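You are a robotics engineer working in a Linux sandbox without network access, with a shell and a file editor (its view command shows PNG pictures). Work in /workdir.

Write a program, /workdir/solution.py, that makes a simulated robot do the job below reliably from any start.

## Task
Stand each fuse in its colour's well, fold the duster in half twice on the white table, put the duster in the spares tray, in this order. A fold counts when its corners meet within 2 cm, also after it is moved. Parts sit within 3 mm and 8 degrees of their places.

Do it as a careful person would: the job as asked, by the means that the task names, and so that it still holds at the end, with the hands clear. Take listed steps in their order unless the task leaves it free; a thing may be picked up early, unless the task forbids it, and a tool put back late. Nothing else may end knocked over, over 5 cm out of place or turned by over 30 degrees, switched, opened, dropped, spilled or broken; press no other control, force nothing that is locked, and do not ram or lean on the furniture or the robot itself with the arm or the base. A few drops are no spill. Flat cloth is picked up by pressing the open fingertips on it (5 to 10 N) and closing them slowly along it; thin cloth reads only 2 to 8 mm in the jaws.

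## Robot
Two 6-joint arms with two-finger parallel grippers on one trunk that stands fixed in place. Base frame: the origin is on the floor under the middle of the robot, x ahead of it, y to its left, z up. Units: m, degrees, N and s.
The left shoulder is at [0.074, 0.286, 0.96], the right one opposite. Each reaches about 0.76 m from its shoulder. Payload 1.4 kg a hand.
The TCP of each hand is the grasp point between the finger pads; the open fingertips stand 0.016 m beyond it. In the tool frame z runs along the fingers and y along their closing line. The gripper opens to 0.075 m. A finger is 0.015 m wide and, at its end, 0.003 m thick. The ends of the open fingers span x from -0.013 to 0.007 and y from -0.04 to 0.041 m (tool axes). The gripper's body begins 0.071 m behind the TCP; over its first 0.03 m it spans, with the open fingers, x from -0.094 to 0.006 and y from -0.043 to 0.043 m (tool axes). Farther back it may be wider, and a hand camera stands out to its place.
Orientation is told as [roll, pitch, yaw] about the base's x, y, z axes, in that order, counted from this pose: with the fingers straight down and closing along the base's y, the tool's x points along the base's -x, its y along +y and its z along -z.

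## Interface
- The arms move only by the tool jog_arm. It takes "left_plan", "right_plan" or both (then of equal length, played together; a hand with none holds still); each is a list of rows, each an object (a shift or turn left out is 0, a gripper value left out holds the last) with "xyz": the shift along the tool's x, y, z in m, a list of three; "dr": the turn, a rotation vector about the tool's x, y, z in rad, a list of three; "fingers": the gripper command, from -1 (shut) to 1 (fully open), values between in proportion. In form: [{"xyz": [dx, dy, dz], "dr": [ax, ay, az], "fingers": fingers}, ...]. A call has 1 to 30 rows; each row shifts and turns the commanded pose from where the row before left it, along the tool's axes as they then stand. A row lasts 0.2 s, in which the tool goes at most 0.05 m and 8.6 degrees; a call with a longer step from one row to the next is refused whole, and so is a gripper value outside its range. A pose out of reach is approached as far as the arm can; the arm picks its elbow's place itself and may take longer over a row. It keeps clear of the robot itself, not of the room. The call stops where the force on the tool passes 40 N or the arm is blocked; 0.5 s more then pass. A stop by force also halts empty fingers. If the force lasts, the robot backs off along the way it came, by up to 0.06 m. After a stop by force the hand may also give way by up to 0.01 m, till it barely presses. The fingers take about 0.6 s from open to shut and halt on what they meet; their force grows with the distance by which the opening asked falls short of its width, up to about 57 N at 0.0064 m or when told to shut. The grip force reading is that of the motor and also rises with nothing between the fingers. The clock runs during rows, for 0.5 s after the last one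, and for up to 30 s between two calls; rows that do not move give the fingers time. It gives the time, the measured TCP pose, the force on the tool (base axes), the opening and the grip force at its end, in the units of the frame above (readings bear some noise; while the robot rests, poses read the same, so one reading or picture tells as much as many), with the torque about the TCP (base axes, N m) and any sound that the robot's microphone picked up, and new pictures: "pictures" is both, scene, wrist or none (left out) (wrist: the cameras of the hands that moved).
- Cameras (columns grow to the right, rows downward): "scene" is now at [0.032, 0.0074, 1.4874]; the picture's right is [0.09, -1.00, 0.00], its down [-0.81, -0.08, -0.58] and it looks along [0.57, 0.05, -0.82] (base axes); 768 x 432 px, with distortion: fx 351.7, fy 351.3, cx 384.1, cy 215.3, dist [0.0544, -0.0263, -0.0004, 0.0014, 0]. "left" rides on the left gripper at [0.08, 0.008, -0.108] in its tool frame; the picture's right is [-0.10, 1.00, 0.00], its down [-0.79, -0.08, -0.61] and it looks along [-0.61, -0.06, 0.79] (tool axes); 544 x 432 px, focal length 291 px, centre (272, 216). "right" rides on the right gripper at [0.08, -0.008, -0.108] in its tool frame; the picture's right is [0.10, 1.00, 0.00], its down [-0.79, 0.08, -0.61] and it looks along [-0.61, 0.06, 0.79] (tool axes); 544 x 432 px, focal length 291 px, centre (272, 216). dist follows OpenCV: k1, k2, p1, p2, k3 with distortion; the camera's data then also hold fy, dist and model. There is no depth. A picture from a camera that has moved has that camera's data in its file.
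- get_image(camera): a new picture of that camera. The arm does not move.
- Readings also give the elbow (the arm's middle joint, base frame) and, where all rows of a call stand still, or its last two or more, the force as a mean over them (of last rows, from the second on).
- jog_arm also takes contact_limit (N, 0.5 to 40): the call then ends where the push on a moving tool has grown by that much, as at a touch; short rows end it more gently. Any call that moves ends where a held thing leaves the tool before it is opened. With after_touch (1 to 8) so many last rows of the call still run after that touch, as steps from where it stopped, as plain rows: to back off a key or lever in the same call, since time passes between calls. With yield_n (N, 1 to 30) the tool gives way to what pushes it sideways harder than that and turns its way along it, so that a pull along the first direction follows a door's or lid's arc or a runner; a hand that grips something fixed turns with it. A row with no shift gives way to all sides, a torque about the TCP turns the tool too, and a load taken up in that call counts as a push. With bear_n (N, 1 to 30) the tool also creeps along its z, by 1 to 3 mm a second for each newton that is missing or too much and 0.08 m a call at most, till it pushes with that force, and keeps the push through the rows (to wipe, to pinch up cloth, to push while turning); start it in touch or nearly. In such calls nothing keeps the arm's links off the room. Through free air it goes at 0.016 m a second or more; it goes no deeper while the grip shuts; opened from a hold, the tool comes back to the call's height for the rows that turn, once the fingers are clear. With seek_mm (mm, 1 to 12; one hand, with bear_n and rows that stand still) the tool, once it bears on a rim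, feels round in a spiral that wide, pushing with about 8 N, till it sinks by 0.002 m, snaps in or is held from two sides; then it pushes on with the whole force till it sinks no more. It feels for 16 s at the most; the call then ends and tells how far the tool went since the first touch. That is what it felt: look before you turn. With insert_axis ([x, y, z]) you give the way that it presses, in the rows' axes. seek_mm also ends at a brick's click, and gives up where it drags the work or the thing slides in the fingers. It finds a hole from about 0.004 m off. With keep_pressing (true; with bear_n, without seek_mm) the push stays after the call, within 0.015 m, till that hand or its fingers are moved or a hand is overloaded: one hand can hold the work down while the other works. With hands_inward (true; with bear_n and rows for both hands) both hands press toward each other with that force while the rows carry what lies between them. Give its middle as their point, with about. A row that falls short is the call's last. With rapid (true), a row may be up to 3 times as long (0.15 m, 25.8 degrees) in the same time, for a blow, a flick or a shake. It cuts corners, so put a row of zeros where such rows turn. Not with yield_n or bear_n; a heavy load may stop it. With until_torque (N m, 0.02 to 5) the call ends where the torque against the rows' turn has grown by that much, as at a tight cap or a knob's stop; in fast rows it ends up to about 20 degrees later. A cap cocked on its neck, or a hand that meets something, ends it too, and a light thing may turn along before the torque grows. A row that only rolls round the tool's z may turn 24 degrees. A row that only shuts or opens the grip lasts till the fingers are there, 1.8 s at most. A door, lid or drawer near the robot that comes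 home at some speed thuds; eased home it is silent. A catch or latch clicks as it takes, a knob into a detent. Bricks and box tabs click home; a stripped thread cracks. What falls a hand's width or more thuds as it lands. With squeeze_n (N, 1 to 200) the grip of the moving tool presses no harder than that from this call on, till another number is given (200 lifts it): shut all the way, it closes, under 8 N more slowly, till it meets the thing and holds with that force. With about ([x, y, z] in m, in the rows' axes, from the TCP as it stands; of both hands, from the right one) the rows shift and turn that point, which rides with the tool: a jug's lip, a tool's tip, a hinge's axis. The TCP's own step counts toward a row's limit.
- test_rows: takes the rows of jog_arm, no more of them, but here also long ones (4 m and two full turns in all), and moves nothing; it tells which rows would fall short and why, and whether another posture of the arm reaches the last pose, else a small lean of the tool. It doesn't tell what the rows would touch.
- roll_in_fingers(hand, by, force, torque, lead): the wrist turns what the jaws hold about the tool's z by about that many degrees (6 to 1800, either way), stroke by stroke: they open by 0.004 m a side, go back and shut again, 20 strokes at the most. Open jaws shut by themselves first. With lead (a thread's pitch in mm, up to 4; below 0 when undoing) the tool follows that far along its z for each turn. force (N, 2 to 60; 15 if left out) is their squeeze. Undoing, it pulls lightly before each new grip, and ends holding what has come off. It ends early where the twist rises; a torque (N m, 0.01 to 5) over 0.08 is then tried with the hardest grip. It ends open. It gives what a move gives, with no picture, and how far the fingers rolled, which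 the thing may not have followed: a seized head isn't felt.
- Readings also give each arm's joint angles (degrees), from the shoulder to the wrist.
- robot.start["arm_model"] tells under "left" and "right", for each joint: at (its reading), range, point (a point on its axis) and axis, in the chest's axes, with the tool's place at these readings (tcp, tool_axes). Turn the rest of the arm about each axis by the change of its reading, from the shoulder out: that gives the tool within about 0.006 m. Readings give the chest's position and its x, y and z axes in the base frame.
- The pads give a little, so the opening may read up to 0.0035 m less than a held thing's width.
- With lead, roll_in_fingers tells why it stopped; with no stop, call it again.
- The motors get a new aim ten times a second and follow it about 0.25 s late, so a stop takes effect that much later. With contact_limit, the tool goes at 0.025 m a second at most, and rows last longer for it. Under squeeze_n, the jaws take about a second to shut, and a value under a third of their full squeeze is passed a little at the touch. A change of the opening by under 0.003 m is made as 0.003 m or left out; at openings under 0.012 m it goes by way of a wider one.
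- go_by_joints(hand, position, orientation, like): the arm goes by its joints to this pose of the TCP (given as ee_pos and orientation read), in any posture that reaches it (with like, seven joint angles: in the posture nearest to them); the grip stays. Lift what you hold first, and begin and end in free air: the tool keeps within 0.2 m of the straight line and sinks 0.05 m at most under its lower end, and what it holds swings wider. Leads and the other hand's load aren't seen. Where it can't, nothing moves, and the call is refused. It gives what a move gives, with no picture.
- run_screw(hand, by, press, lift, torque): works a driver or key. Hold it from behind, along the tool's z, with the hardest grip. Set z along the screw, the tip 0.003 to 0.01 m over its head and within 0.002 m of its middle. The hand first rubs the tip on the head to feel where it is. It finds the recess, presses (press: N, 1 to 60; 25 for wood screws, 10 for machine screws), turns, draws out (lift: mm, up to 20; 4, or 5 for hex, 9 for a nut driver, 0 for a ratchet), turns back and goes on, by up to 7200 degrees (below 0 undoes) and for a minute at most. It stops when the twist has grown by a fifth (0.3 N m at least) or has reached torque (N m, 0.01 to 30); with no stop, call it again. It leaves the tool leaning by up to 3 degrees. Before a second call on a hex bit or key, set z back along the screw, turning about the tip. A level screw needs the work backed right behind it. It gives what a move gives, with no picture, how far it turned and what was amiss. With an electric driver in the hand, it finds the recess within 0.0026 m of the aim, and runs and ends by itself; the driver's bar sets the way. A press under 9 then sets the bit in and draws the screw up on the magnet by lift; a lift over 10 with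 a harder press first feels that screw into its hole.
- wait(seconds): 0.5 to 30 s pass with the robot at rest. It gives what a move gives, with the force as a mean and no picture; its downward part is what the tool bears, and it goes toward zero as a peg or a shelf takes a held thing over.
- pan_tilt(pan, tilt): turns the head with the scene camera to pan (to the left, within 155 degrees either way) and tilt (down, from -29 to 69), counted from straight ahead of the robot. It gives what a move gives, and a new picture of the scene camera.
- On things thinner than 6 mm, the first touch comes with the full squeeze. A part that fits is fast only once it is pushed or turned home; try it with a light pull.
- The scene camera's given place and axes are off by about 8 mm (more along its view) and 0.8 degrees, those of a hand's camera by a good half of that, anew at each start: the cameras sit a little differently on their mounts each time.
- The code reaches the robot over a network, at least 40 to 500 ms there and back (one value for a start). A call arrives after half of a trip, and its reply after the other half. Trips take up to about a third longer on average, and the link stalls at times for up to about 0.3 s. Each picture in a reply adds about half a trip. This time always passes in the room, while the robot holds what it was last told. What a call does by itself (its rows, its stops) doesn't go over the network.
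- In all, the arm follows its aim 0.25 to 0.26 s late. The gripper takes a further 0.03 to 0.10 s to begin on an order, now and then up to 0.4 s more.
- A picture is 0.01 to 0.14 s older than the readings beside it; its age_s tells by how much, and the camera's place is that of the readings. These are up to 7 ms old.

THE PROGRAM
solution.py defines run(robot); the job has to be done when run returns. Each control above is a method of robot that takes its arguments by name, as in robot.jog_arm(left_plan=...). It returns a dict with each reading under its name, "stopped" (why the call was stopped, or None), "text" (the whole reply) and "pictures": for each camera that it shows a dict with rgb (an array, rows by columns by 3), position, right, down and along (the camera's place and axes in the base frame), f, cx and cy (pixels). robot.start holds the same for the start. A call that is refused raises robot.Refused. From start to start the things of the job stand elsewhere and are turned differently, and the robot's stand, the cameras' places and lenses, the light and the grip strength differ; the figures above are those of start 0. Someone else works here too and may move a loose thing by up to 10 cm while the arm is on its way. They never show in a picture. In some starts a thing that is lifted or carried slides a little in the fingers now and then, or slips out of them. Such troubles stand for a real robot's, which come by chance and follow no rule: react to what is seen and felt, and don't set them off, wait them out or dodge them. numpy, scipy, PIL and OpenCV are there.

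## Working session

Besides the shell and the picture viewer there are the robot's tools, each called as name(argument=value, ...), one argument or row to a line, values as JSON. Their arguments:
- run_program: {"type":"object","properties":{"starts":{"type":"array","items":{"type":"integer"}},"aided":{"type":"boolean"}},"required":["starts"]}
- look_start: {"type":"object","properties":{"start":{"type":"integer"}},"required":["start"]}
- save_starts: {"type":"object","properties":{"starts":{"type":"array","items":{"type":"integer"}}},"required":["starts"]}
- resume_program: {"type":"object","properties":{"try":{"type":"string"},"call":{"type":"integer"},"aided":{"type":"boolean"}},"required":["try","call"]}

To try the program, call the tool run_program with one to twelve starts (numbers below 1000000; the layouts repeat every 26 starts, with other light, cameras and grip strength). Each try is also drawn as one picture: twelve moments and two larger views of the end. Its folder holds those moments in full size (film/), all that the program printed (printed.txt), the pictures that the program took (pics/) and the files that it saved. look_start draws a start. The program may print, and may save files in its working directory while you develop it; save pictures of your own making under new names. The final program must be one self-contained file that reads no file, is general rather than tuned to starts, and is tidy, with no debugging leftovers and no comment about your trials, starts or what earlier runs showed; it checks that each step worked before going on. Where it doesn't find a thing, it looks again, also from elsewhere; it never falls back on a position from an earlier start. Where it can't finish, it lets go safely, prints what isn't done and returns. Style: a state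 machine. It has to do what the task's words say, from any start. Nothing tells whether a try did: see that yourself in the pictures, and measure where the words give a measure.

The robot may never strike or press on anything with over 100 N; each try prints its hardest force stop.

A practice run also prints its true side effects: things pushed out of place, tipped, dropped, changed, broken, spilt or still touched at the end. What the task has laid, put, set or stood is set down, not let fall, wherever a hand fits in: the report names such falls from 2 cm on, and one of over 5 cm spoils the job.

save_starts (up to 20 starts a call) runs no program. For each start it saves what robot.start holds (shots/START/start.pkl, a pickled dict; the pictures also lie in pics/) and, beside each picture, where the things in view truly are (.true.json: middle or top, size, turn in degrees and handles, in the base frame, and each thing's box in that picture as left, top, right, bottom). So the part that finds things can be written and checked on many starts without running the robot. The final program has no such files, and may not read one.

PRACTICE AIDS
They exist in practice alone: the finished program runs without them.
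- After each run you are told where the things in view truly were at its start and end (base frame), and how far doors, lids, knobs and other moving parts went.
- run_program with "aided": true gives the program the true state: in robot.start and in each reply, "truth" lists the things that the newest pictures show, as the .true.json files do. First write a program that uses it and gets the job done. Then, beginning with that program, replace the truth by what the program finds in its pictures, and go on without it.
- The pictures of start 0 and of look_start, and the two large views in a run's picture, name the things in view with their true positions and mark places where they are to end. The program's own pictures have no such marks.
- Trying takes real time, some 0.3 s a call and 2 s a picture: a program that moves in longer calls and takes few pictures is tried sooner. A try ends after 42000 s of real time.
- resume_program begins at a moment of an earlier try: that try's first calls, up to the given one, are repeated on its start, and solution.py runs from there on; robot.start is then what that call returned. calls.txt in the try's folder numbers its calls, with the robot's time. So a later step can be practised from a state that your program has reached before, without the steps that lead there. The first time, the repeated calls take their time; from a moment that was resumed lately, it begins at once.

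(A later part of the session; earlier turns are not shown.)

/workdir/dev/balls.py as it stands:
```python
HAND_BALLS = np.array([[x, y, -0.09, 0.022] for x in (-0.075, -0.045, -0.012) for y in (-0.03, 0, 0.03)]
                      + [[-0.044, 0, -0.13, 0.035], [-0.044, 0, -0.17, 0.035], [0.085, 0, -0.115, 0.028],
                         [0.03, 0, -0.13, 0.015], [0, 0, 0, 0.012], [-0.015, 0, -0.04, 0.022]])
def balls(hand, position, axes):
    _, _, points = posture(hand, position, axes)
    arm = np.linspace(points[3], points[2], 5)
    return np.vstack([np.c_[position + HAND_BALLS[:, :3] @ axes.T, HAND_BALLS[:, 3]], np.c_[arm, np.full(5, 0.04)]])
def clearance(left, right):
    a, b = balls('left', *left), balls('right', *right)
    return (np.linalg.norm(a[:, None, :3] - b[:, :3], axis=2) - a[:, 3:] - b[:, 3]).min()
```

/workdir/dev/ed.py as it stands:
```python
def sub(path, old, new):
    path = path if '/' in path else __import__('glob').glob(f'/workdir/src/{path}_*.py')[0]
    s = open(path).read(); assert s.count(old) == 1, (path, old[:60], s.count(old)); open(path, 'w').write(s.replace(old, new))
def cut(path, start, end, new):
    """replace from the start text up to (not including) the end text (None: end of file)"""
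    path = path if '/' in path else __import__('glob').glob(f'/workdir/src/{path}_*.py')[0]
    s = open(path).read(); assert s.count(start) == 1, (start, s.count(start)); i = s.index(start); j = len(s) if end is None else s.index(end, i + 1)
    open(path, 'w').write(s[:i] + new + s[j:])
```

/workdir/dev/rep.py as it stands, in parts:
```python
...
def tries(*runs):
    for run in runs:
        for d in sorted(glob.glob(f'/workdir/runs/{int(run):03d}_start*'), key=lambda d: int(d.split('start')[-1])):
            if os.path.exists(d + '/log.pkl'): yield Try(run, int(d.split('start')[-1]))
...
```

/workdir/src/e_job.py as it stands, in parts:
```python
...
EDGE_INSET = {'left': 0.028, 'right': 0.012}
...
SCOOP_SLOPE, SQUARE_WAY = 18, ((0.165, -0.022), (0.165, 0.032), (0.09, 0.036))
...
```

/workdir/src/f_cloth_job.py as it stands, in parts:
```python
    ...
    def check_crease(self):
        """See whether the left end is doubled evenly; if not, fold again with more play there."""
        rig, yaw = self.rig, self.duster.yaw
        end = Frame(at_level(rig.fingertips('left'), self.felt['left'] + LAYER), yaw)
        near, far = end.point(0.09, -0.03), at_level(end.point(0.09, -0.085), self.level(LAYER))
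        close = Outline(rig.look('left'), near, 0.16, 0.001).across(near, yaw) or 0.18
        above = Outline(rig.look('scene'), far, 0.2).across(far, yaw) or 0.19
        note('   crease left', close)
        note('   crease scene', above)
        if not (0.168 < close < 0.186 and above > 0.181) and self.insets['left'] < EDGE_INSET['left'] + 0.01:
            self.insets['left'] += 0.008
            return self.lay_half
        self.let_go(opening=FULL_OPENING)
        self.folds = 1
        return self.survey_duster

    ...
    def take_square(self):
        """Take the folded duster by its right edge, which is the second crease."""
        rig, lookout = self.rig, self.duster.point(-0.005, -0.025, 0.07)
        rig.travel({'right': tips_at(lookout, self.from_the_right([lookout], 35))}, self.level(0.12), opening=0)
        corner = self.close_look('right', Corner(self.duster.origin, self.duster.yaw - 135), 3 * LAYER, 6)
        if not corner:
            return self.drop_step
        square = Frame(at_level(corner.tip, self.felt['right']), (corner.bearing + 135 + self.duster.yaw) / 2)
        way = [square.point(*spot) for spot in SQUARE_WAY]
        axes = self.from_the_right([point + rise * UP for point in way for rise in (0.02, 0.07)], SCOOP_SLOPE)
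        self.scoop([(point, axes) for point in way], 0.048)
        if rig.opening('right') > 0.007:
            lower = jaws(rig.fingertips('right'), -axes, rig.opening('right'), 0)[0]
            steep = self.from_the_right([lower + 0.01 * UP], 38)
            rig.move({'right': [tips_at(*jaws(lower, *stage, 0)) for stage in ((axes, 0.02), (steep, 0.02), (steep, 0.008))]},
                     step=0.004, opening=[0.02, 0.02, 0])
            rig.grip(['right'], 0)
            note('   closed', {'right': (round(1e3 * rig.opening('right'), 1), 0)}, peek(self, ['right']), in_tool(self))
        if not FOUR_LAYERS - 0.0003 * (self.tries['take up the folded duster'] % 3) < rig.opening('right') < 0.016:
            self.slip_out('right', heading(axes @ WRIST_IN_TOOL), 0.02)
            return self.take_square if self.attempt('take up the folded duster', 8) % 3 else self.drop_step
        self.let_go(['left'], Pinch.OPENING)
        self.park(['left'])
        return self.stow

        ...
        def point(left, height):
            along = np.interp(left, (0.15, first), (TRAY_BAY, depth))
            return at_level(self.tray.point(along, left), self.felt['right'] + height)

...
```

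```bash
cd /workdir && cat src/e_job.py src/z_main.py && cat dev/w1.py dev/w2.py
```

```text
# ------------------------------------------------------------------------------------- the job

# Views of the wells for calibrating: yaw, lean to the left, distance, slant.
RING_VIEWS = {'right': ((0, 0, 0.28, 17), (55, 0, 0.24, 17), (95, 0, 0.25, 17), (-55, 0, 0.24, 17),
                        (0, 16, 0.24, 17), (0, -16, 0.24, 17)),
              'left': ((-60, 0, 0.42, 24), (-110, 0, 0.34, 24), (-70, 0, 0.30, 20), (-15, 0, 0.34, 24))}
# Where to look for a fuse, from the middle well: ahead, to the left.
SEARCH_PLACES = ((-0.09, 0), (-0.09, -0.14), (0.03, -0.14), (0.02, 0), (-0.09, 0.16), (0.05, 0.22), (0.16, 0), (-0.05, 0.36))
FUSE_OPENING = 0.042
EDGE_PINCH = {'left': 0.045, 'right': 0.034}
EDGE_INSET = {'left': 0.028, 'right': 0.012}
FIRST_SHIFT, SLACK, ARC = 0.01, 0.004, 0.014
CREASE_PINCH, CREASE_INSET = 0.045, 0.022
RAISE, ENTRY, HOLD = (-0.002, 0.037), (0.062, 0.05, 55), (0.02, 0.022, 19)
LANDING, LAND_SPAN, LAND_LEFT, SLIP = (0.042, -0.040), 0.108, -0.046, 110
TWO_LAYERS, FOUR_LAYERS, SQUARE_PIN = 0.0022, 0.0032, (0.075, 0.115)
SWING = 20
SCOOP_SLOPE, SQUARE_WAY = 18, ((0.165, -0.022), (0.165, 0.032), (0.09, 0.036))
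LAND_Z, LAND_POSE = {'left': 0.031, 'right': 0.022}, (-17, 38, 85)


def fuse_hold(fuse, axes):
    """The TCP for gripping a fuse: as deep as its well lets the fingers go, or the ground."""
    hold = fuse.middle + 0.0085 * UP if fuse.lies else fuse.top - 0.017 * UP
    return hold + axes @ [0.004, 0.0, 0.001]


class Job:
    """The state machine. Each state is a method that does a step and returns the next state."""

    def __init__(self, robot):
        self.rig, self.tries = Rig(robot), collections.Counter()
        self.tray = None
        self.loose, self.seated = {}, set()
        self.fuse = self.grasp = self.held = None
        self.bench = self.place = self.duster = self.corners = self.pinches = None
        self.felt, self.yaws, self.folds, self.span, self.insets = {}, {}, 0, None, None
        self.to_do = ['stand the fuses in their wells', 'fold the duster twice',
                      'put the duster in the tray']

    def run(self, state):
        while state:
            try:
                state = state()
            except (Trouble, self.rig.robot.Refused) as trouble:
                print('Stopped:', trouble)
                state = None if state == self.give_up else self.give_up
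        print('Not done: ' + '; '.join(self.to_do) if self.to_do else 'The job is done.')

    def attempt(self, what, limit):
        self.tries[what] += 1
        if self.tries[what] > limit:
            raise Trouble(f'could not {what}')
        return self.tries[what]

    def level(self, height):
        return self.tray.table + height

    def park(self, hands=HANDS):
        """Take hands out of the head's view, but not beyond the ends of the table."""
        right = self.tray.origin[1] - 0.15 if self.tray else -0.38
        places = {'left': np.array([0.27, 0.46, 0.96]), 'right': np.array([0.27, max(right, -0.48), 0.96])}
        away = {hand: (places[hand], tool(0)) for hand in hands
                if np.linalg.norm(self.rig.pose(hand)[0] - places[hand]) > 0.03}
        if away:
            self.rig.travel(away, self.level(0.14) if self.tray else 0.94)

    def turn_head(self, attempt):
        """Look another way, differently at each attempt."""
        pan, tilt = self.rig.robot.start['head pan, tilt']
        self.rig.robot.pan_tilt(pan=pan + (-20, 10, -8)[attempt % 3],
                                tilt=min(tilt + (4, -6)[attempt % 2], 68))

    def give_up(self):
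        """Set down what the hands hold, let go and draw back."""
        for hand in HANDS:
            if self.tray and 0.001 < self.rig.opening(hand) < 0.025:
                position, axes = self.rig.pose(hand)
                self.rig.move({hand: [(at_level(position, self.level(0.02)), axes)]}, contact_limit=4)
            self.rig.grip([hand], FUSE_OPENING)
        self.park()

    # -------------------------------------------------------------------------- calibration

    def find_tray(self):
        attempt = self.attempt('find the tray', 6)
        self.tray = None
        self.park()
        self.rig.grip(HANDS, FULL_OPENING)
        if attempt > 1:
            self.turn_head(attempt)
        view = self.rig.picture('scene')
        self.tray = tray_from_rings(view, find_rings(view))
        return self.calibrate if self.tray else self.find_tray

    def calibrate(self):
        rig, shots, tips, whole = self.rig, [], {}, None
        scene = rig.picture('scene')
        for hand in ('right', 'left'):
            for yaw, lean, distance, slant in RING_VIEWS[hand]:
                pose = viewpoint(hand, self.tray.origin, tool(yaw, lean, 90), distance,
                                 self.level(0.13), slant)
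                if pose:
                    rig.travel({hand: pose}, self.level(0.13))
                    view = rig.picture(hand)
                    rings = find_rings(view, self.tray)
                    shots.append((hand, view, *rig.reading(hand), rings))
                    if len(rings) == len(COLOURS):
                        whole = whole or tray_from_rings(view, rings)
            bare = self.tray.point(-0.02, 0.27 + 0.05 * (hand == 'left'), 0.14)
            rig.travel({hand: within_reach(hand, bare, tool(self.tray.yaw))}, self.level(0.13))
            view, (position, axes) = rig.picture(hand), rig.reading(hand)
            self.park([hand])
            ground = np.max([view.rgb] + [shot[1].rgb for shot in shots if shot[0] == hand], 0)
            pixels = fingertip_pixels(ground, view.project(position + OPEN_APEXES @ axes.T))
            if pixels is not None:
                tips[hand] = view, position, axes, pixels
        if whole is None or len(tips) < 2:
            return self.find_tray
        models, head_errors, tray, misfit = calibrate(
            [shot for shot in shots if shot[4]], tips, (scene, find_rings(scene, whole)), whole)
        note('calibrated', misfit, [len(shot[4]) for shot in shots], tray.origin, tray.yaw)
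        if misfit > 2:
            return self.find_tray
        rig.models, rig.head_errors, self.tray = models, head_errors, tray
        return self.survey_fuses

    # -------------------------------------------------------------------------------- fuses

    def seat(self, colour):
        """A fuse as it stands in its well."""
        well = self.tray.well(colour)
        return Fuse(colour, at_level(well, self.level(WELL_FLOOR + FUSE_LENGTH / 2)), UP, well[2])

    def is_seated(self, view, colour, least=0.21):
        seat = self.seat(colour)
        seen = seat.fitted(view, 0.003 * np.eye(3)[:2], reaches=(3, 2))
        hole = view.sample(self.tray.well(colour) + circle(0.5 * WELL_RADIUS, 8)[0])
        if colour_name(hole):
            note('seated?', colour, colour_name(hole), seen.support(view), gap(seen.middle, seat.middle))
        return (colour_name(hole) == colour and seen.support(view) > least
                and gap(seen.middle, seat.middle) < 0.005)

    def note_fuses(self, view, middle, half, wanted=COLOURS, fallen=False):
        """Take note of the fuses round about a place that stand on the table, and, if asked, of
        those that have fallen over or onto the tray; tells their colours."""
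        kinds = [(find, height, ground) for ground in (0, WELL_TOP)
                 for find, height in ((standing_fuses, FUSE_LENGTH), (lying_fuses, FUSE_RADIUS))]
        seen = [(support, fuse) for find, height, ground in (kinds if fallen else kinds[:1])
                for support, fuse in find(view, at_level(middle, self.level(ground + height)), half)
                if support > 0.38 and fuse.colour in set(wanted) - self.seated
                and self.tray.ground(fuse.middle) == ground and self.tray.over_table(fuse.middle)]
        note('  fuses', [(s, f.colour, f.lies, f.middle) for s, f in seen] if fallen else '')
        found = {fuse.colour: fuse for _, fuse in sorted(seen, key=lambda entry: entry[0])}
        self.loose.update(found)
        return set(found)

    def missing(self):
        return set(COLOURS) - self.seated - set(self.loose)

    def survey_fuses(self):
        """See from the head which fuses are in their wells and where the others are."""
        self.park()
        view = self.rig.look('scene')
        self.tray = locate_tray(view, self.tray) or self.tray
        self.seated = {colour for colour in COLOURS if self.is_seated(view, colour)}
        self.note_fuses(view, self.tray.point(0, 0.05), 0.36)
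        note('survey', self.seated, {c: f.middle for c, f in self.loose.items()})
        return self.search_fuses if self.missing() else self.choose_fuse

    def search_fuses(self):
        """Look for the fuses that the head doesn't see with the right hand's camera."""
        attempt = self.attempt('find all the fuses', 14)
        for depth, left in SEARCH_PLACES:
            target = self.tray.point(depth, left)
            poses = [viewpoint('right', target, tool(yaw), 0.28, self.level(0.13), 20)
                     for yaw in np.roll((0, 45, -45, 80), 1 - attempt)]
            if any(poses) and self.missing():
                self.rig.travel({'right': next(filter(None, poses))}, self.level(0.13))
                view = self.rig.look('right')
                self.seated |= {colour for colour in self.missing() if self.is_seated(view, colour, 0.27)}
                self.note_fuses(view, target, 0.25, self.missing(), fallen=True)
        if set(self.loose) - self.seated or not self.missing():
            return self.choose_fuse
        self.turn_head(attempt)
        return self.survey_fuses

    def obstacles(self, colour):
        """The middles of the fuses other than this one."""
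        others = [fuse for c, fuse in self.loose.items() if c != colour]
        return np.array([fuse.middle for fuse in others + [self.seat(c) for c in self.seated]]
                        ).reshape(-1, 3)

    def plan_grasp(self, fuse):
        """The cost, and the tool axes for picking a fuse up and for standing it in its well."""
        others = self.obstacles(fuse.colour)
        yaws = wrapped(heading(fuse.axis) + np.array([0, 180])) if fuse.lies else range(-90, 121, 10)

        def cost(fuse, yaw, lean, opening):
            axes = tool(yaw, lean)
            position = fuse_hold(fuse, axes)
            if not (reachable('right', position, axes) and reachable('right', position + 0.06 * UP, axes)):
                return np.inf
            ahead, aside = Frame(fuse.middle, yaw).local(others)
            room = np.hypot(np.maximum(np.abs(ahead - 0.008) - 0.02, 0),
                            np.maximum(np.abs(aside) - opening / 2 - 0.012, 0)) - FUSE_RADIUS
            return 6000 * max(0, 0.012 - room.min(initial=1)) + 0.1 * abs(yaw - 10)

        best = np.inf, None, None
        for lean in range(-20, 33, 4):
            picks = {yaw: cost(fuse, yaw, lean, FUSE_OPENING) for yaw in yaws}
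            puts = {yaw: cost(self.seat(fuse.colour), yaw, lean, 0.034) + 0.2 * abs(yaw - self.tray.yaw)
                    for yaw in range(-60, 91, 10)}
            pick, put = min(picks, key=picks.get), min(puts, key=puts.get)
            total = picks[pick] + puts[put] + max(lean, -2 * lean)
            if total < best[0]:
                best = total, tool(pick, lean), tool(put, lean)
        return best

    def choose_fuse(self):
        self.loose = {colour: fuse for colour, fuse in self.loose.items() if colour not in self.seated}
        if not self.loose:
            self.to_do.remove('stand the fuses in their wells')
            return self.choose_places
        costs = {colour: self.plan_grasp(fuse)[0] + 200 * self.tray.clearance(fuse.middle)
                 + 40 * self.tries[f'pick up the {colour} fuse'] for colour, fuse in self.loose.items()}
        self.fuse = self.loose[min(costs, key=costs.get)]
        return self.approach_fuse

    def approach_fuse(self):
        """Hover over the fuse and see it from close by, till it is where the hand goes down."""
        rig, colour = self.rig, self.fuse.colour
        self.attempt(f'pick up the {colour} fuse', 10)
        cost, *self.grasp = self.plan_grasp(self.fuse)
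        if cost == np.inf:
            raise Trouble(f'the {colour} fuse is out of reach')
        hover = fuse_hold(self.fuse, self.grasp[0]) + (0.08 if self.fuse.lies else 0.06) * UP, self.grasp[0]
        rig.travel({'right': hover}, self.level(0.11), opening=FUSE_OPENING)
        view = rig.look('right')
        del self.loose[colour]
        if not (colour in self.note_fuses(view, self.fuse.middle, 0.13)
                or self.note_fuses(view, self.fuse.middle, 0.13, [colour], fallen=True)):
            return self.search_fuses
        moved, self.fuse = gap(self.fuse.middle, self.loose[colour].middle), self.loose[colour]
        note('fuse', colour, self.fuse.middle, 'moved', moved)
        return self.approach_fuse if moved > 0.012 else self.grasp_fuse

    def grasp_fuse(self):
        rig, axes = self.rig, self.grasp[0]
        position = fuse_hold(self.fuse, axes)
        rig.arrive({'right': (position + 0.04 * UP, axes)})
        if rig.move({'right': [(position, axes)]}, step=0.01, onward=True, contact_limit=8):
            rig.jog({'right': [{'fingers': fingers(2 * FUSE_RADIUS + 0.005)}, {'fingers': -1}]})
            if self.holds_fuse():
                position, axes = rig.pose('right')
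                note('grasped', (self.fuse.top - position) @ axes, rig.opening('right'))
                self.held = Fuse(self.fuse.colour, (self.fuse.middle - position) @ axes * [1, 0, 1],
                                 self.fuse.axis @ axes * [1, 0, 1])
                return self.stand_fuse if self.fuse.lies else self.carry_fuse
        return self.withdraw

    def holds_fuse(self):
        return (abs(self.rig.opening('right') - 2 * FUSE_RADIUS + 0.001) < 0.004
                and self.rig.reply['right_gripper_force'] > 20)

    def withdraw(self):
        """Open the fingers and rise straight up, clear of the fuses."""
        self.rig.grip(['right'], 0.034 if self.rig.opening('right') < 0.03 else FUSE_OPENING)
        position, axes = self.rig.pose('right')
        self.rig.move({'right': [(at_level(position, max(position[2] + 0.05, self.level(0.1))), axes)]},
                      step=0.015)
        del self.loose[self.fuse.colour]
        return self.survey_fuses

    def stand_fuse(self):
        """Lay a fallen fuse down where there is room, take it slantwise, and turn it upright."""
        def room(spot):
            swept = np.linspace(spot.point(-0.11, 0), spot.point(0.11, 0), 9)
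            return np.linalg.norm(flat(swept[:, None] - things), axis=2).min(initial=self.tray.clearance(swept).min())

        def poses(spot):
            laid = turn(np.radians(spot.yaw + 90 - heading(self.grasp[0][:, 1])) * UP) @ self.grasp[0]
            hold = (0.0075 * UP - 0.022 * toward(spot.yaw)) @ tool(spot.yaw, 40)
            stages = (FUSE_RADIUS, 40), (0.04, 40), (0.04, 0), (0.04, -50), (FUSE_LENGTH / 2, -50)
            return [(spot.point(0, 0, FUSE_RADIUS) - laid @ self.held.middle, laid)] + [
                (spot.point(0, 0, height) + tool(spot.yaw, lean) @ hold, tool(spot.yaw, lean))
                for height, lean in stages]

        rig = self.rig
        things = np.vstack([self.obstacles(self.fuse.colour), Outline(rig.look('scene'), self.tray.point(0.1, 0.5)).rim])
        spots = [Frame(self.tray.point(depth, left), yaw) for depth, left, yaw in itertools.product(
            np.arange(-0.07, 0.15, 0.04), (0.21, 0.25, 0.29), range(-90, 151, 20))]
        way = next((way for way in map(poses, sorted(spots, key=room, reverse=True))
                    if all(reachable('right', *pose) for pose in way)), None)
        if way is None:
            raise Trouble(f'there is no room to stand the {self.fuse.colour} fuse up')
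        note('  stand at', self.tray.local(way[0][0]), heading(way[0][1][:, 1]) - 90)
        rig.travel({'right': (way[0][0] + 0.015 * UP, way[0][1])}, self.level(0.09), step=0.02)
        rig.move({'right': way[:1]}, step=0.008)
        rig.grip(['right'], 0.034)
        rig.move({'right': [(way[1][0] + 0.004 * UP, way[1][1])]}, step=0.008)
        rig.move({'right': way[1:2]})
        rig.grip(['right'], 0)
        note('  regrasped', rig.opening('right'), 1e3 * (rig.pose('right')[0] - way[1][0]), peek(self, ['right', 'scene']))
        if self.holds_fuse():
            rig.move({'right': way[2:5]}, step=0.012)
            rig.move({'right': way[5:]}, step=0.006)
            note('  stood', 1e3 * (rig.pose('right')[0] - way[5][0]), peek(self, ['right', 'scene']))
        return self.withdraw

    def in_hand(self):
        """The held fuse, in the base frame."""
        position, axes = self.rig.pose('right')
        return Fuse(self.held.colour, position + axes @ self.held.middle, axes @ self.held.axis)

    def upright_at(self, foot, axes):
        """The pose, near these axes, that holds the fuse upright with its foot at a point."""
        axes = turn(np.cross(axes @ self.held.axis, UP)) @ axes
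        return foot - axes @ self.held.foot, axes

    def carry_fuse(self):
        """Take the fuse to its well: low where the way is free, else over the other fuses."""
        start, well = self.fuse.foot, self.tray.well(self.fuse.colour)
        others = self.obstacles(self.fuse.colour)

        def free(way):
            points = np.concatenate([np.linspace(a, b, 20) for a, b in zip(way, way[1:])])
            return np.linalg.norm(flat(points[:, None] - others), axis=2).min(initial=1) > 0.038

        ways = [[start, well]] + [[start, well - depth * toward(self.tray.yaw), well]
                                  for depth in (0.05, 0.09, -0.05)]
        way = next(filter(free, ways), None)
        points = np.concatenate([np.linspace(a, b, 2 + int(gap(a, b) / 0.012))[1:]
                                 for a, b in itertools.pairwise([start] + (way or ways[0]))])
        depth, _ = self.tray.local(points)
        ground = np.where(depth > 0.01, TRAY_HEIGHT, WELL_TOP)
        ground = np.clip(ground + 0.02 - self.tray.clearance(points), 0, ground) if way else FUSE_LENGTH + 0.004
        points[:, 2] = self.level(ground + 0.012)
        rotation = turn_between(*self.grasp)
        route = [within_reach('right', *self.upright_at(point, turn(share * rotation) @ self.grasp[0]))
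                 for point, share in zip(points, np.linspace(0, 1, len(points)))]
        route.append(self.upright_at(well + 0.012 * UP, self.grasp[1]))
        self.rig.move({'right': route}, step=0.02)
        return self.aim_fuse if self.holds_fuse() else self.withdraw

    def aim_fuse(self):
        """See how the fuse sits in the fingers, and where its well is."""
        self.attempt(f'get the {self.fuse.colour} fuse into its well', 12)
        view, expected = self.rig.look('right'), self.in_hand()
        position, axes = self.rig.pose('right')
        seen = held_fuse(view, expected, axes)
        note('in hand', seen.edge_fit(view), (seen.foot - expected.foot) @ axes,
             np.degrees(np.cross(expected.axis, seen.axis)) @ axes)
        if seen.edge_fit(view) > 0.3:
            self.held = Fuse(seen.colour, (seen.middle - position) @ axes, seen.axis @ axes)
        sunk = self.level(WELL_TOP) - self.in_hand().foot[2]
        if sunk > 0:
            self.rig.shift('right', (sunk + 0.012) * UP, step=0.01)
            return self.aim_fuse if self.holds_fuse() else self.withdraw
        tray = locate_tray(view, self.tray)
        if tray is None:
            self.rig.shift('right', 0.06 * UP)
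            tray = locate_tray(self.rig.look('scene'), self.tray)
            if tray is None:
                return self.aim_fuse
        moved, self.tray = gap(tray.well(seen.colour), self.tray.well(seen.colour)), tray
        note('tray moved', moved)
        if moved < 0.012:
            return self.insert_fuse
        self.fuse = self.in_hand()
        self.grasp[0] = self.rig.pose('right')[1]
        return self.carry_fuse

    def insert_fuse(self):
        rig, colour = self.rig, self.fuse.colour
        well = self.tray.well(colour)
        floor = at_level(well, self.level(WELL_FLOOR))
        rig.arrive({'right': self.upright_at(well + 0.004 * UP, self.grasp[1])}, 0.0007, 6)
        rig.move({'right': [self.upright_at(floor - 0.003 * UP, self.grasp[1])]}, step=0.006, onward=True)
        note('  lowered', 1e3 * (self.in_hand().foot - floor), rig.reply['right_wrist_force'])
        if not self.holds_fuse():
            return self.withdraw
        astray = gap(self.in_hand().foot, floor) > 0.007
        if not astray and 0.003 < self.in_hand().foot[2] - floor[2] < 0.013:
            rig.move({'right': [self.upright_at(floor - 0.016 * UP, self.grasp[1])]}, step=0.006,
                     onward=True)
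            note('  pushed', 1e3 * (self.in_hand().foot - floor), rig.reply['right_wrist_force'])
        if astray or self.in_hand().foot[2] > floor[2] + 0.008:
            rig.move({'right': [self.upright_at(well + 0.012 * UP, self.grasp[1])]}, step=0.012,
                     onward=True)
            return self.aim_fuse
        rig.move({'right': [rig.pose('right')]}, step=0.006, onward=True)
        return self.withdraw



def run(robot):
    job = Job(robot)
    job.run(job.find_tray)
def survey_fuses(self): return self.choose_places
Job.survey_fuses = survey_fuses
def pinch_heap(self, old=Job.pinch_heap): return old(self) if self.tries['spread the duster'] < 3 and not self.tries['make the second fold'] else None
Job.pinch_heap = pinch_heap
def place_strip(self, old=Job.place_strip): return old(self) if self.tries['make the second fold'] < 2 else None
Job.place_strip = place_strip
def place_square(self, old=Job.place_square): return old(self) if self.tries['put the duster in the tray'] < 2 and self.tray.clearance(self.duster.origin) > 0 else None
Job.place_square = place_square
TABLE = [dict(), dict(CREASE_PINCH=0.036, LAND_LEFT=-0.041, ENTRY=(0.062,0.046,55))]
def drop_step(self, old=Job.drop_step): return old(self) if self.folds < 2 else None
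Job.drop_step = drop_step
def pinch_heap(self, old=Job.pinch_heap): return old(self) if self.tries['spread the duster'] < 3 and not self.tries['make the second fold'] else None
Job.pinch_heap = pinch_heap
def place_strip(self, old=Job.place_strip): return old(self) if self.tries['make the second fold'] < 2 else None
Job.place_strip = place_strip
def place_square(self, old=Job.place_square): return old(self) if self.tries['put the duster in the tray'] < 2 and self.tray.clearance(self.duster.origin) > 0 else None
Job.place_square = place_square
TABLE = [dict()]
def drop_step(self, old=Job.drop_step): return old(self) if self.folds < 2 else None
Job.drop_step = drop_step
```

```bash
cd /workdir && cat src/c_rig.py src/d_cloth_vision.py; cat dev/build.py dev/all.sh
```

```text
# ------------------------------------------------------------------------------------ the robot

class ArmModel:
    """Where a hand and its camera truly are, given what the motors read.

    The errors are the six joints' offsets, and the camera's shift and turn on its mount."""
    SPREAD = np.array([0.012] * 3 + [0.03, 0.03, 0.035] + [0.004] * 3 + [0.006] * 3)
    SAG = np.array([0, 0.018, 0.022, 0.03, 0, 0])     # rad per kg m of load on a joint

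    def __init__(self, hand, errors=np.zeros(12)):
        self.hand, self.errors = hand, errors

    def levers(self, position, axes):
        """What each joint's turn does to the tool, and how far each joint sags."""
        _, joints, points = posture(self.hand, position, axes)
        masses = ((0.9, points[2], 2), (0.7, points[3], 3), (0.9, points[4] + 0.06 * axes[:, 2], 6))
        load = sum(mass * (np.cross(place - points, -UP) * joints).sum(1) * (np.arange(6) < after)
                   for mass, place, after in masses)
        return np.cross(joints, position - points), joints, self.SAG * load

    def correction(self, levers):
        shifts, turns, sag = levers
        return (self.errors[:6] + sag) @ shifts, (self.errors[:6] + sag) @ turns

    def true_pose(self, position, axes):
        shift, rotation = self.correction(self.levers(position, axes))
        return position + shift, turn(rotation) @ axes

    def reading_for(self, position, axes):
        reading = position, axes
        for _ in range(2):
            shift, rotation = self.correction(self.levers(*reading))
            reading = position - shift, turn(-rotation) @ axes
        return reading

    def mounted(self, view, axes):
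        return view.moved(axes @ self.errors[6:9], axes @ self.errors[9:])

    def true_view(self, view, position, axes, levers=None):
        levers = self.levers(position, axes) if levers is None else levers
        return self.mounted(view, axes).moved(*self.correction(levers), position)


def calibrate(shots, tips, scene, tray):
    """Fit both arms' errors, the scene camera's and the tray's place to views of the rings.

    shots: (hand, view, TCP as read, axes as read, rings); tips: for each hand, one of its shots
    with the pixels of its open fingertips; scene: (view, rings). Gives the arms' models, the
    scene camera's errors, the tray, and the misfit that is left in the worst view, in pixels."""
    spread = np.concatenate([ArmModel.SPREAD, ArmModel.SPREAD, [0.008] * 3, [0.012] * 3,
                             [0.1, 0.1, 0.1, 10]])
    levers = [ArmModel(hand).levers(position, axes) for hand, _, position, axes, _ in shots]

    def unpack(x):
        return ({'left': ArmModel('left', x[:12]), 'right': ArmModel('right', x[12:24])}, x[24:30],
                Tray(tray.origin + x[30:33], tray.yaw + x[33], tray.order))

    def misfits(x):
        models, head, placed = unpack(x)
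        parts = [ring_misfit(models[hand].true_view(view, position, axes, lever), rings, placed)
                 for (hand, view, position, axes, rings), lever in zip(shots, levers)]
        parts.append(ring_misfit(scene[0].moved(head[:3], head[3:]), scene[1], placed))
        for hand, (view, position, axes, pixels) in tips.items():
            seen = models[hand].mounted(view, axes).project(position + OPEN_APEXES @ axes.T)
            parts.append(3 * (seen - pixels).ravel())
        return parts

    x = np.zeros(len(spread))
    for scale, rounds in ((100, 3), (8, 2), (1.5, 4)):
        x = robust_fit(lambda x: np.concatenate([*misfits(x), x / spread]), x, spread, scale, rounds)
    return *unpack(x), max(np.abs(part).mean() for part in misfits(x)[:len(shots)])


class Rig:
    """The robot, moved and read in the calibrated frame.

    Friction holds each joint back from its command by up to its play. The rig keeps count of this
    slack and takes it up wherever a joint has to turn round."""
    PLAY = np.radians([0.2, 0.75, 0.58, 0.6, 0.35, 0.35])

    def __init__(self, robot):
        self.robot, self.reply = robot, robot.start
        self.models = {hand: ArmModel(hand) for hand in HANDS}
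        self.head_errors = np.zeros(6)
        self.aim = {hand: (self.reading(hand), np.zeros(6)) for hand in HANDS}

    def reading(self, hand):
        return np.array(self.reply[hand + '_ee_pos']), axes_of(*self.reply[hand + '_orientation'])

    def pose(self, hand):
        return self.models[hand].true_pose(*self.reading(hand))

    def fingertips(self, hand):
        position, axes = self.pose(hand)
        return position + axes @ FINGERTIPS

    def opening(self, hand):
        return self.reply[hand + '_grip_width']

    def picture(self, camera):
        """A new picture, with the camera's place as the robot tells it."""
        reply = self.robot.get_image(camera=camera)
        self.reply = {**self.reply, **reply}
        return View(reply['pictures'][camera])

    def look(self, camera):
        view = self.picture(camera)
        if camera == 'scene':
            return view.moved(self.head_errors[:3], self.head_errors[3:])
        return self.models[camera].true_view(view, *self.reading(camera))

    def jog(self, plans, **options):
        """Play rows; tells whether all of them ran."""
        for first in range(0, len(next(iter(plans.values()))), 30):
            rows = {hand + '_plan': plan[first:first + 30] for hand, plan in plans.items()}
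            self.reply = self.robot.jog_arm(**rows, **options)
            cut = bool(self.reply['stopped']) or 'out of reach' in self.reply['text']
            if cut or 'bear_n' in options:
                self.aim.update({hand: (self.reading(hand), np.zeros(6)) for hand in plans})
            if cut:
                return False
        return True

    def rows(self, hand, poses):
        """The rows that lead a hand through poses (as read), from the first of them on."""
        angles = np.radians([posture(hand, *pose)[0] for pose in poses])
        aim, slack = self.aim[hand]
        slack = np.clip(slack + np.radians(posture(hand, *aim)[0]) - angles[0], -self.PLAY, self.PLAY)
        rows, sent = [], None
        for pose, change in zip(poses, np.diff(angles, axis=0, prepend=angles[:1])):
            slack = np.clip(slack + np.clip(8 * change, -self.PLAY, self.PLAY), -self.PLAY, self.PLAY)
            command = jointed(hand, *pose, slack)
            if sent:
                rows.append({'xyz': ((command[0] - sent[0]) @ sent[1]).tolist(),
                             'dr': (turn_between(sent[1], command[1]) @ sent[1]).tolist()})
            sent = command
        self.aim[hand] = poses[-1], slack
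        return rows

    def move(self, routes, step=0.034, opening=None, onward=False, **options):
        """Lead hands through poses, leg by leg together; tells whether they got through.

        A move starts from where a hand is, which takes out what it missed by; or, onward, from
        where it was last sent, which keeps the pull or push that it has. The jaws take on an
        opening at the start, or one for each leg."""
        paths = {hand: [self.aim[hand][0] if onward else self.reading(hand)] for hand in routes}
        first_rows = [0]
        for leg in zip(*routes.values()):
            ways = {}
            for hand, pose in zip(routes, leg):
                start, goal = paths[hand][-1], self.models[hand].reading_for(*pose)
                ways[hand] = start, goal[0] - start[0], turn_between(start[1], goal[1])
            count = 1 + int(max(max(np.linalg.norm(shift) / step, np.linalg.norm(rotation) / 0.11)
                                for _, shift, rotation in ways.values()))
            first_rows.append(first_rows[-1] + count)
            for hand, (start, shift, rotation) in ways.items():
                paths[hand] += [(start[0] + share * shift, turn(share * rotation) @ start[1])
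                                for share in np.arange(1, count + 1) / count]
        plans = {hand: self.rows(hand, path) for hand, path in paths.items()}
        if opening is not None:
            for plan in plans.values():
                for row, width in zip(first_rows, np.atleast_1d(opening)):
                    plan[row]['fingers'] = fingers(width)
        return self.jog(plans, **options)

    def shift(self, hand, by, **options):
        position, axes = self.pose(hand)
        return self.move({hand: [(position + by, axes)]}, **options)

    def arrive(self, goals, within=0.002, passes=3):
        """Lower hands onto poses; tells whether they are now that near.

        Every joint comes from the side that it would go on from, so that a hand stays true
        further down. A hand that misses comes again, with the miss taken off."""
        for again in range(passes):
            routes = {}
            for hand, goal in goals.items():
                if again:
                    self.aim[hand] = self.reading(hand), self.aim[hand][1]
                shifts, turns, _ = self.models[hand].levers(*goal)
                rates = np.linalg.solve(np.hstack([shifts, turns]).T, [*-UP, 0, 0, 0])
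                routes[hand] = [jointed(hand, *goal, np.where(rates < -0.1, 2, -2) * self.PLAY), goal]
            if not self.move(routes, step=0.006):
                return False
            misses = {hand: self.pose(hand)[0] - goal[0] for hand, goal in goals.items()}
            note('   arrive', {hand: 1e3 * miss for hand, miss in misses.items()},
                 [np.degrees(turn_between(self.pose(h)[1], goals[h][1])).round(1) for h in goals])
            goals = {hand: goal for hand, goal in goals.items()
                     if np.linalg.norm(misses[hand] * [1, 1, 0.4]) > within
                     or np.linalg.norm(turn_between(self.pose(hand)[1], goal[1])) > 0.02}
            if not goals:
                return True
        return False

    def route(self, hand, position, axes, level):
        """Poses that lead up to a level, across, and down to a pose, all within reach."""
        start, first = self.pose(hand)
        rotation = turn_between(first, axes)
        count = 1 + int(max(gap(start, position) / 0.06, np.linalg.norm(rotation) / 0.3))
        way = []
        for share in np.linspace(0, 1, count + 1):
            point = start + share * (position - start)
            way.append(within_reach(hand, at_level(point, max(point[2], level)),
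                                    turn(share * rotation) @ first))
        if start[2] > level - 0.01:
            way.pop(0)
        if position[2] >= level:
            way.pop()
        return way + [(position, axes)]

    def travel(self, goals, level, **options):
        """Take hands to poses through free air, no lower on the way than a level."""
        routes = {hand: self.route(hand, *goal, level) for hand, goal in goals.items()}
        legs = max(len(route) for route in routes.values())
        return self.move({hand: route + route[-1:] * (legs - len(route))
                          for hand, route in routes.items()}, **options)

    def press(self, spots, force):
        """Press fingertips on spots (point, axes); gives how much higher they rest, or None."""
        above = {hand: tips_at(point + 0.016 * UP, axes) for hand, (point, axes) in spots.items()}
        self.move({hand: [pose] for hand, pose in above.items()}, step=0.02)
        self.arrive(above, passes=2)
        if any(np.linalg.norm((self.pose(hand)[0] - above[hand][0]) * [1, 1, 0.5]) > 0.01
               for hand in spots):
            return None
        rises = dict.fromkeys(spots, 0.0)
        for _ in range(3):
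            self.move({hand: [pressing(hand, point + rises[hand] * UP, axes, force)]
                       for hand, (point, axes) in spots.items()}, step=0.006, onward=True)
            before, rises = rises, {hand: self.fingertips(hand)[2] - spots[hand][0][2] for hand in spots}
            note('   pressed', {h: (np.round(1e3 * (self.fingertips(h) - spots[h][0]), 1),
                                    self.reply[h + '_wrist_force'][2]) for h in spots})
            if all(abs(rises[hand] - before[hand]) < 0.003 for hand in spots):
                break
        return rises

    def grip(self, hands, opening, **options):
        self.jog({hand: [{'fingers': fingers(opening)}] for hand in hands}, **options)


def jointed(hand, position, axes, changes):
    """A pose after small changes (rad) of the joints."""
    _, joints, points = posture(hand, position, axes)
    return position + changes @ np.cross(joints, position - points), turn(changes @ joints) @ axes


def pressing(hand, point, axes, force):
    """The pose to ask for, so that the soft joints press the fingertips straight down on a point."""
    position, _ = tips_at(point, axes)
    _, joints, points = posture(hand, position, axes)
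    torques = np.cross(joints, point - points) @ (-force * UP)
    return jointed(hand, position, axes, torques / JOINT_STIFFNESS)


def fingers(opening):
    return float(np.clip(2 * opening / FULL_OPENING - 1, -1, 1))


def within_reach(hand, position, axes):
    """This pose, or else the nearest one within reach that is leaned outward or lies higher."""
    side = np.cross(unit(flat(position - ARM_BASE[hand])), UP)
    options = sorted(itertools.product(range(0, 61, 4), (0, 0.02, 0.04, 0.06, 0.08)),
                     key=lambda option: option[0] + 300 * option[1])
    for lean, rise in options:
        pose = position + rise * UP, turn(np.radians(lean) * side) @ axes
        if reachable(hand, *pose, elbow=30):
            return pose
    return position, axes


def viewpoint(hand, target, axes, distance, lowest, slant=17):
    """A pose, near these axes, whose camera sees a target at a slant (degrees) to the fingers."""
    sight = CAMERA_IN_TOOL + distance * toward(90 + slant)[[0, 2, 1]]
    side = np.cross(unit(flat(target - ARM_BASE[hand])), UP)
    for lean in sorted(range(-12, 70, 3), key=abs):
        leaned = turn(np.radians(lean) * side) @ axes
        position = target - leaned @ sight
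        position[2] = max(position[2], lowest)
        if reachable(hand, position, leaned):
            return position, leaned
    return None




# ------------------------------------------------------------------------------------ the duster

class Corner:
    """A square corner of the duster's outline: its tip, the way that it points, and how plain it is."""

    def __init__(self, tip, bearing, plainness=1.0):
        self.tip, self.bearing, self.plainness = np.asarray(tip, float), float(bearing), plainness

    def inside(self, depth):
        return self.tip - depth * toward(self.bearing)


class Outline:
    """The duster as one picture shows it, laid onto a level plane."""

    def __init__(self, view, middle, half=0.45, cell=0.0015):
        self.plan = Plan(middle, half, cell)
        self.rgb, self.seen = view.sample(self.plan.points), view.shows(self.plan.points, 2)
        red, green, blue = np.moveaxis(view.rgb.astype(np.float32), 2, 0)
        orange = ndimage.binary_dilation(colour_masks(view.rgb)['orange'] & (blue < 0.7 * red))
        warmth = view.sample(self.plan.points, (red - blue) * orange) * self.seen
        plain = cv2.dilate(warmth, np.ones((7, 7), np.uint8))
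        labels, count = ndimage.label((warmth > 0.5 * plain) & (warmth > 25))
        sizes = np.bincount(labels.ravel(), warmth.ravel() ** 2, minlength=2)[1:]
        self.mask = ndimage.binary_fill_holes(labels == 1 + sizes.argmax())
        self.area = self.mask.sum() * cell ** 2
        rims = cv2.findContours(self.mask.astype(np.uint8), cv2.RETR_EXTERNAL, cv2.CHAIN_APPROX_NONE)[0]
        cells = rims[0][:, 0] if rims else np.zeros((0, 2), int)
        self.rim = self.plan.point(cells)
        self.edge = self.rim[ndimage.binary_erosion(self.seen, iterations=3)[cells[:, 1], cells[:, 0]]]

    def corners(self, side=0.03):
        """The places where two straight edges of this length meet squarely, the plainest first."""
        count, found = int(side / self.plan.cell), []
        if len(self.rim) < 6 * count:
            return found
        before, after = np.roll(self.rim, count, 0) - self.rim, np.roll(self.rim, -count, 0) - self.rim
        bend = np.arctan2(np.cross(before, after)[:, 2], (before * after).sum(1)) % (2 * np.pi)
        for index in np.nonzero((bend == ndimage.minimum_filter1d(bend, count, mode='wrap'))
                                & (bend < 2.2))[0]:
            lines = []
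            for way in (-1, 1):
                points = self.rim[(index + way * np.arange(3, count + 1)) % len(self.rim), :2]
                _, spread, axes = np.linalg.svd(points - points.mean(0), full_matrices=False)
                along = axes[0] * np.sign(axes[0] @ (points[-1] - points[0]))
                lines.append((points.mean(0), along, spread[1] / np.sqrt(len(points))))
            (first, one, rough), (second, other, rougher) = lines
            angle = np.degrees(np.arccos(np.clip(one @ other, -1, 1)))
            if abs(angle - 90) < 35:
                tip = first + one * np.linalg.solve(np.array([one, -other]).T, second - first)[0]
                tip = at_level(tip, self.rim[0, 2])
                misfit = np.array([(angle - 90) / 20, rough / 0.0012, rougher / 0.0012,
                                   gap(tip, self.rim[index]) / 0.006])
                found.append(Corner(tip, heading(-one - other), np.exp(-0.5 * misfit @ misfit)))
        return sorted(found, key=lambda corner: -corner.plainness)

    def square_corner(self, guess, play=0):
        """The corner near a guess and turned from it by no more than play (degrees), or None."""
        fits = [self.fitted(Corner(guess.tip, guess.bearing + by)) for by in range(-play, play + 1, 3)]
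        return max(filter(None, fits), default=None,
                   key=lambda corner: corner.plainness - 0.005 * abs(corner.bearing - guess.bearing))

    def fitted(self, guess, reach=0.045):
        """The corner near a guess, as its two edges place it, even if its tip is bent; or None."""
        rim = self.edge[np.linalg.norm(flat(self.edge - guess.tip), axis=1) < reach]
        if len(rim) < 20:
            return None
        tip = rim[np.argmax(rim @ toward(guess.bearing))]
        normals, scatters, lengths = (toward(guess.bearing + 45), toward(guess.bearing - 45)), [], []
        for _ in range(2):
            for normal, along in (normals, normals[::-1]):
                out, back = (self.edge - tip) @ normal, (tip - self.edge) @ along
                edge = out[(back > 0.008) & (back < 0.032) & (np.abs(out) < 0.014)]
                if len(edge) < 0.012 / self.plan.cell:
                    return None
                shift = np.median(edge)
                tip = tip + shift * normal
                scatters.append(np.median(np.abs(edge - shift)))
                lengths.append(np.exp(-((out - shift)[(back > 0) & (back < 0.07)] / 0.003) ** 2).sum())
        plainness = sum(lengths[2:]) * self.plan.cell / 0.14
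        return Corner(tip, guess.bearing, plainness) if max(scatters[2:]) < 0.003 else None

    def farthest(self, bearing):
        return Corner(self.rim[np.argmax(self.rim @ toward(bearing))], bearing)

    def border(self, point, bearing):
        """Where the cloth ends, going from a point on it along a bearing; None if that isn't seen."""
        way = Frame(point, bearing)
        depth, left = way.local(self.edge)
        ahead = depth[(np.abs(left) < 0.015) & (depth > 0)]
        return way.point(np.median(ahead), 0) if len(ahead) else None

    def across(self, point, bearing):
        """How long the cloth is along a bearing, through a point on it; None if that isn't seen."""
        ends = [self.border(point, bearing + by) for by in (0, 180)]
        return None if any(end is None for end in ends) else gap(*ends)

    def left_end(self, yaw):
        """The near left corner of a strip that is turned near to a yaw, as its edges place it."""
        tip = Frame(self.farthest(yaw + 135).tip, yaw)
        points = [self.border(tip.point(depth, left), yaw + by) for depth, left, by in (
            (0.045, -0.04, 90), (0.15, -0.04, 90), (0.04, -0.11, 180), (0.04, -0.03, 180))]
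        if any(point is None for point in points):
            return tip
        yaw = (heading(points[1] - points[0]) + heading(points[3] - points[2]) - 90) / 2
        end = Frame((points[0] + points[1]) / 2, yaw)
        return Frame(end.point(end.local(points[3])[0], 0), yaw)

    def box(self, yaw):
        """The rectangle that fits, turned near to a yaw: its near right corner, depth and width."""
        yaw += wrapped(cv2.minAreaRect(self.rim[:, :2].astype(np.float32))[2] - yaw, 90)
        middle = Frame(self.plan.points[self.mask].mean(0), yaw)
        local = middle.local(self.rim)
        (near, far), (right, left) = [
            [np.median(out[(way * out > 0) & (np.abs(along) <= 0.7 * np.abs(along).max())])
             for way in (-1, 1)] for out, along in (local, local[::-1])]
        return Frame(middle.point(near, right), yaw), far - near, left - right


def jaws(point, axes, opening, rise):
    """The point between the fingertips, and their axes, where the lower one is over a point."""
    return point + axes[:, 1] * (opening + 0.0046) / 2 + rise * UP, axes


class Pinch:
    """A way of taking flat cloth: one fingertip pins it down while the outer one sweeps in to it.

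    outer is 1 for the finger on the hand's left, -1 for the other, and 0 if both are to sweep."""
    OPENING, FORCE = 0.052, 7

    def __init__(self, hand, pin, yaw, outer, layers=1):
        self.thickness = layers * PRESSED_LAYER
        self.pin, self.yaw, self.outer = pin + self.thickness * UP, yaw, outer
        for self.lean in range(0, 51, 2):
            spots = self.spot(self.OPENING), self.spot(self.OPENING, 0.025), self.spot(0.02)
            if all(reachable(hand, *tips_at(*spot), elbow=30) for spot in spots):
                break

    def spot(self, opening, rise=0.0):
        """The point between the fingertips, and axes tilted to keep the outer one on the table."""
        span = opening + 0.0046
        tilt = min(np.degrees((self.thickness + 0.00125) / span) - 1, 11)
        axes = stance(self.yaw, self.lean, self.outer * tilt)
        return self.pin + self.outer * axes[:, 1] * span / 2 + rise * UP, axes


"""build.py [final] | [resume=RUN:CALL] [start=state] [stop=state] [extra=file]"""
import sys,glob,re,ast,pickle
opt=dict((a.split('=',1)+[''])[:2] for a in sys.argv[1:])
parts=[open(f).read() for f in sorted(glob.glob('/workdir/src/[a-y]_*.py'))]
src=''.join(parts)
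if 'final' in opt:
    src+=open('/workdir/src/z_main.py').read()
    drop=set()
    for n in ast.walk(ast.parse(src)):
        if isinstance(n,ast.Expr) and isinstance(n.value,ast.Call) and getattr(n.value.func,'id','')=='note': drop|=set(range(n.lineno,n.end_lineno+1))
    src=''.join(l for i,l in enumerate(src.splitlines(True),1) if i not in drop)
else:
    if 'extra' in opt: src+=''.join('\n'+open('/workdir/dev/'+f+'.py').read() for f in opt['extra'].split(','))
    blobs={}
    for item in filter(None,opt.get('resume','').split(',')):
        r,c=item.split(':'); d=(glob.glob(f'/workdir/runs/{r}') or glob.glob(f'/workdir/runs/{r}*'))[0]
        rows=[l.split() for l in open(d+'/states.txt')]
        row=[x for x in rows if (x[0]==c or x[1]==c)][-1 if c.isdigit() else 0]; call=int(row[0])
        L=pickle.load(open(d+'/log.pkl','rb')); call=max([k for k in L if k<=call and 'clock' in L[k][2]] or [call]); key=L[call][2]['clock'] if call in L else float(row[3])
        blobs[key]=(call,row[2]); print('resume',d[9:],'call',call,row[1])
    src+=open('/workdir/dev/wrap.py').read()+f"\nRESUME={blobs!r}\nSTART_STATE={opt.get('start')!r}\nSTOP_STATE={opt.get('stop')!r}\nVARIANT={opt.get('v')!r}\n"
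compile(src,'solution.py','exec'); open('/workdir/solution.py','w').write(src); print(len(src.splitlines()),'lines')
python dev/f13.py $1; python dev/f10.py $1 | cut -c1-150; python dev/f6.py $1; python dev/f5.py $1 | sed 's/ at .*//; s/moved \[[^]]*\] //'
```

```bash
cd /workdir && PYTHONPATH=dev python - <<'E'
from ed import *
sub('f',"""        if not (0.168 < close < 0.186 and above > 0.181) and self.insets['left'] < EDGE_INSET['left'] + 0.01:
            self.insets['left'] += 0.008""","""        if close > max(0.185, above - 0.001) and self.insets['left'] < EDGE_INSET['left'] + 0.01:
            self.insets['left'] += 0.006""")
sub('f',"""        way = [square.point(*spot) for spot in SQUARE_WAY]
""","""        bite = SQUARE_BITE + 0.005 * (self.tries['take up the folded duster'] % 3)
        way = [square.point(*spot) for spot in ((0.165, -0.022), (0.165, bite - 0.004), (0.09, bite))]
""")
sub('e',"SCOOP_SLOPE, SQUARE_WAY = 18, ((0.165, -0.022), (0.165, 0.032), (0.09, 0.036))","SCOOP_SLOPE, SQUARE_BITE = 18, 0.04")
E
python dev/build.py extra=w2 && V=0 timeout 600 python dev/mock.py 3 c | tail -3; V=0 timeout 600 python dev/mock.py 3 | tail -3; cat dev/wrap.py | head -80
```

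```text
1988 lines
The job is done.
time 14.499711990356445
Stopped: could not find the duster
Not done: fold the duster twice; put the duster in the tray
time 10.298520803451538


# ---- development wrapper
import pickle, base64, time, zlib, traceback
np.set_printoptions(precision=4, suppress=True, linewidth=200)
def _fmt(a):
    if isinstance(a, (float, np.floating)): return '%.4g' % a
    if isinstance(a, np.ndarray): return '[' + ' '.join(_fmt(x) if a.ndim > 1 else '%g' % round(float(x), 4) for x in a) + ']'
    if isinstance(a, dict): return '{' + ', '.join(f'{k}: {_fmt(v)}' for k, v in a.items()) + '}'
    if isinstance(a, (list, tuple)): return '(' + ', '.join(_fmt(v) for v in a) + ')'
    return str(a)
def note(*a):
    with open('trace.txt', 'a') as f: f.write(' '.join(_fmt(x) for x in a) + '\n')
TRUTH = {}
def in_tool(job):
    if 'duster' not in TRUTH: return ''
    c = np.array(TRUTH['duster']['own_corners']); b = job.place.yaw; M = np.array([toward(b), toward(b + 90), UP])
    return 'rel tips ' + _fmt(np.round(1e3 * (c[1:3] - job.rig.fingertips('right')) @ M.T))
def far_tip(job, jaws, tip=None):
    b = job.place.yaw; M = np.array([toward(b), toward(b + 90), UP])
    if tip is None:
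        v = job.rig.look('right')
        if job.folds == 2: return ''
        tip = Outline(v, at_level(job.place.point(0.02, 0.02), job.felt['right'] + LAYER), 0.1, 0.001).farthest(b - 135).tip
    if 'duster' not in TRUTH: return ''
    c = np.array(TRUTH['duster']['own_corners'])[2]; low = job.rig.fingertips('right') - job.rig.pose('right')[1][:, 1] * (job.rig.opening('right') + 0.0046) / 2
    return 'seen-true ' + _fmt(np.round(1e3 * M @ (tip - c))) + (' true-tip ' + _fmt(np.round(1e3 * M @ (c - low))) if jaws else '')
LAST = [None]
def truth_note(b):
    if LAST[0] == TRUTH['duster']['own_corners']: return
    LAST[0] = TRUTH['duster']['own_corners']
    t = TRUTH['duster']; c = np.array(t['own_corners']); M = np.array([toward(b), toward(b + 90), UP])
    rel = lambda i, j: np.round(1e3 * M @ (c[i] - c[j])).astype(int)
    note('TRUTH', np.round(1e3 * (c - [0, 0, 0.74])).astype(int), 'top', round(1e3 * (t.get('top_z') - 0.74)), '| 0-3', rel(0, 3), '1-2', rel(1, 2), '2-3', rel(2, 3), 'spread', round(1e3 * max(np.linalg.norm(a - b) for a in c for b in c)))
def peek(job, cams):
    for c in cams: job.rig.look(c)
    return ''
class Spy:
    def __init__(s, robot, n=0):
        s._r, s.n, s.start, s.Refused, s.log, s.rig = robot, n, robot.start, robot.Refused, {}, None
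        for t in robot.start.get('truth') or []: TRUTH[t['name']] = t
    def __getattr__(s, name):
        def call(**kw):
            s.n += 1
            r = getattr(s._r, name)(**kw)
            for c, p in (r.get('pictures') or {}).items(): cv2.imwrite(f'p{s.n:03d}{c[0]}.png', p['rgb'][:, :, ::-1]); note(f'  #{s.n} pic {c}')
            for t in r.get('truth') or []:
                TRUTH[t['name']] = t
                if t['name'] == 'duster' and s.job.place: truth_note(s.job.place.yaw if s.job.folds else s.job.bench.yaw)
            s.log[s.n] = (name, kw, {k: ({c: {a: b for a, b in p.items() if a != 'rgb'} for c, p in v.items()} if k == 'pictures' else v) for k, v in r.items()})
            extra = [l[:170] for l in r['text'].split('\n') if l and not any(l.startswith(k) for k in ('clock', 'left_', 'right_', 'chest', 'head', 'left joints', 'right joints'))]
            if name == 'jog_arm' and extra: note(f'  #{s.n} !', *extra)
            return r
        return call
def run(robot):
    call, blob = RESUME[min(RESUME, key=lambda t: abs(t - robot.start['clock']))] if RESUME else (0, '')
    spy = Spy(robot, call); job = spy.job = Job(spy); state = 'find_tray'
    if 'TABLE' in globals():
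        import os, re
        m = re.search(r'start(\d+)', os.getcwd()); v = TABLE[int(m[1]) // 26 % len(TABLE) if m else int(os.environ.get('V', 0))]; globals().update(v); note('variant', v)
    if RESUME:
        state, saved, rig = _load(blob)
        job.__dict__.update(saved); job.rig.__dict__.update(rig)
    state = START_STATE or state
    def traced(f):
        def g():
            note(f"#{spy.n} t={job.rig.reply['clock']:.0f} {f.__name__}")
            with open('states.txt', 'a') as out: out.write(f'{spy.n} {f.__name__} ' + _dump((f.__name__, {k: v for k, v in job.__dict__.items() if k != 'rig' and not callable(v)}, {k: v for k, v in job.rig.__dict__.items() if k not in ('robot', 'reply')})) + f" {job.rig.reply['clock']}\n")
            if f.__name__ == STOP_STATE: return None
            nxt = f()
            return nxt and traced(nxt)
        return g
    try: job.run(traced(getattr(job, state)))
    except Exception as e: note(traceback.format_exc()); print('CRASH', repr(e)[:200])
    finally: pickle.dump(spy.log, open('log.pkl', 'wb'))
import io
class _P(pickle.Pickler):
    def persistent_id(s, o):
        return o.__name__ if isinstance(o, type) and globals().get(o.__name__) is o and o.__module__ == Job.__module__ else None
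    def reducer_override(s, o):
```

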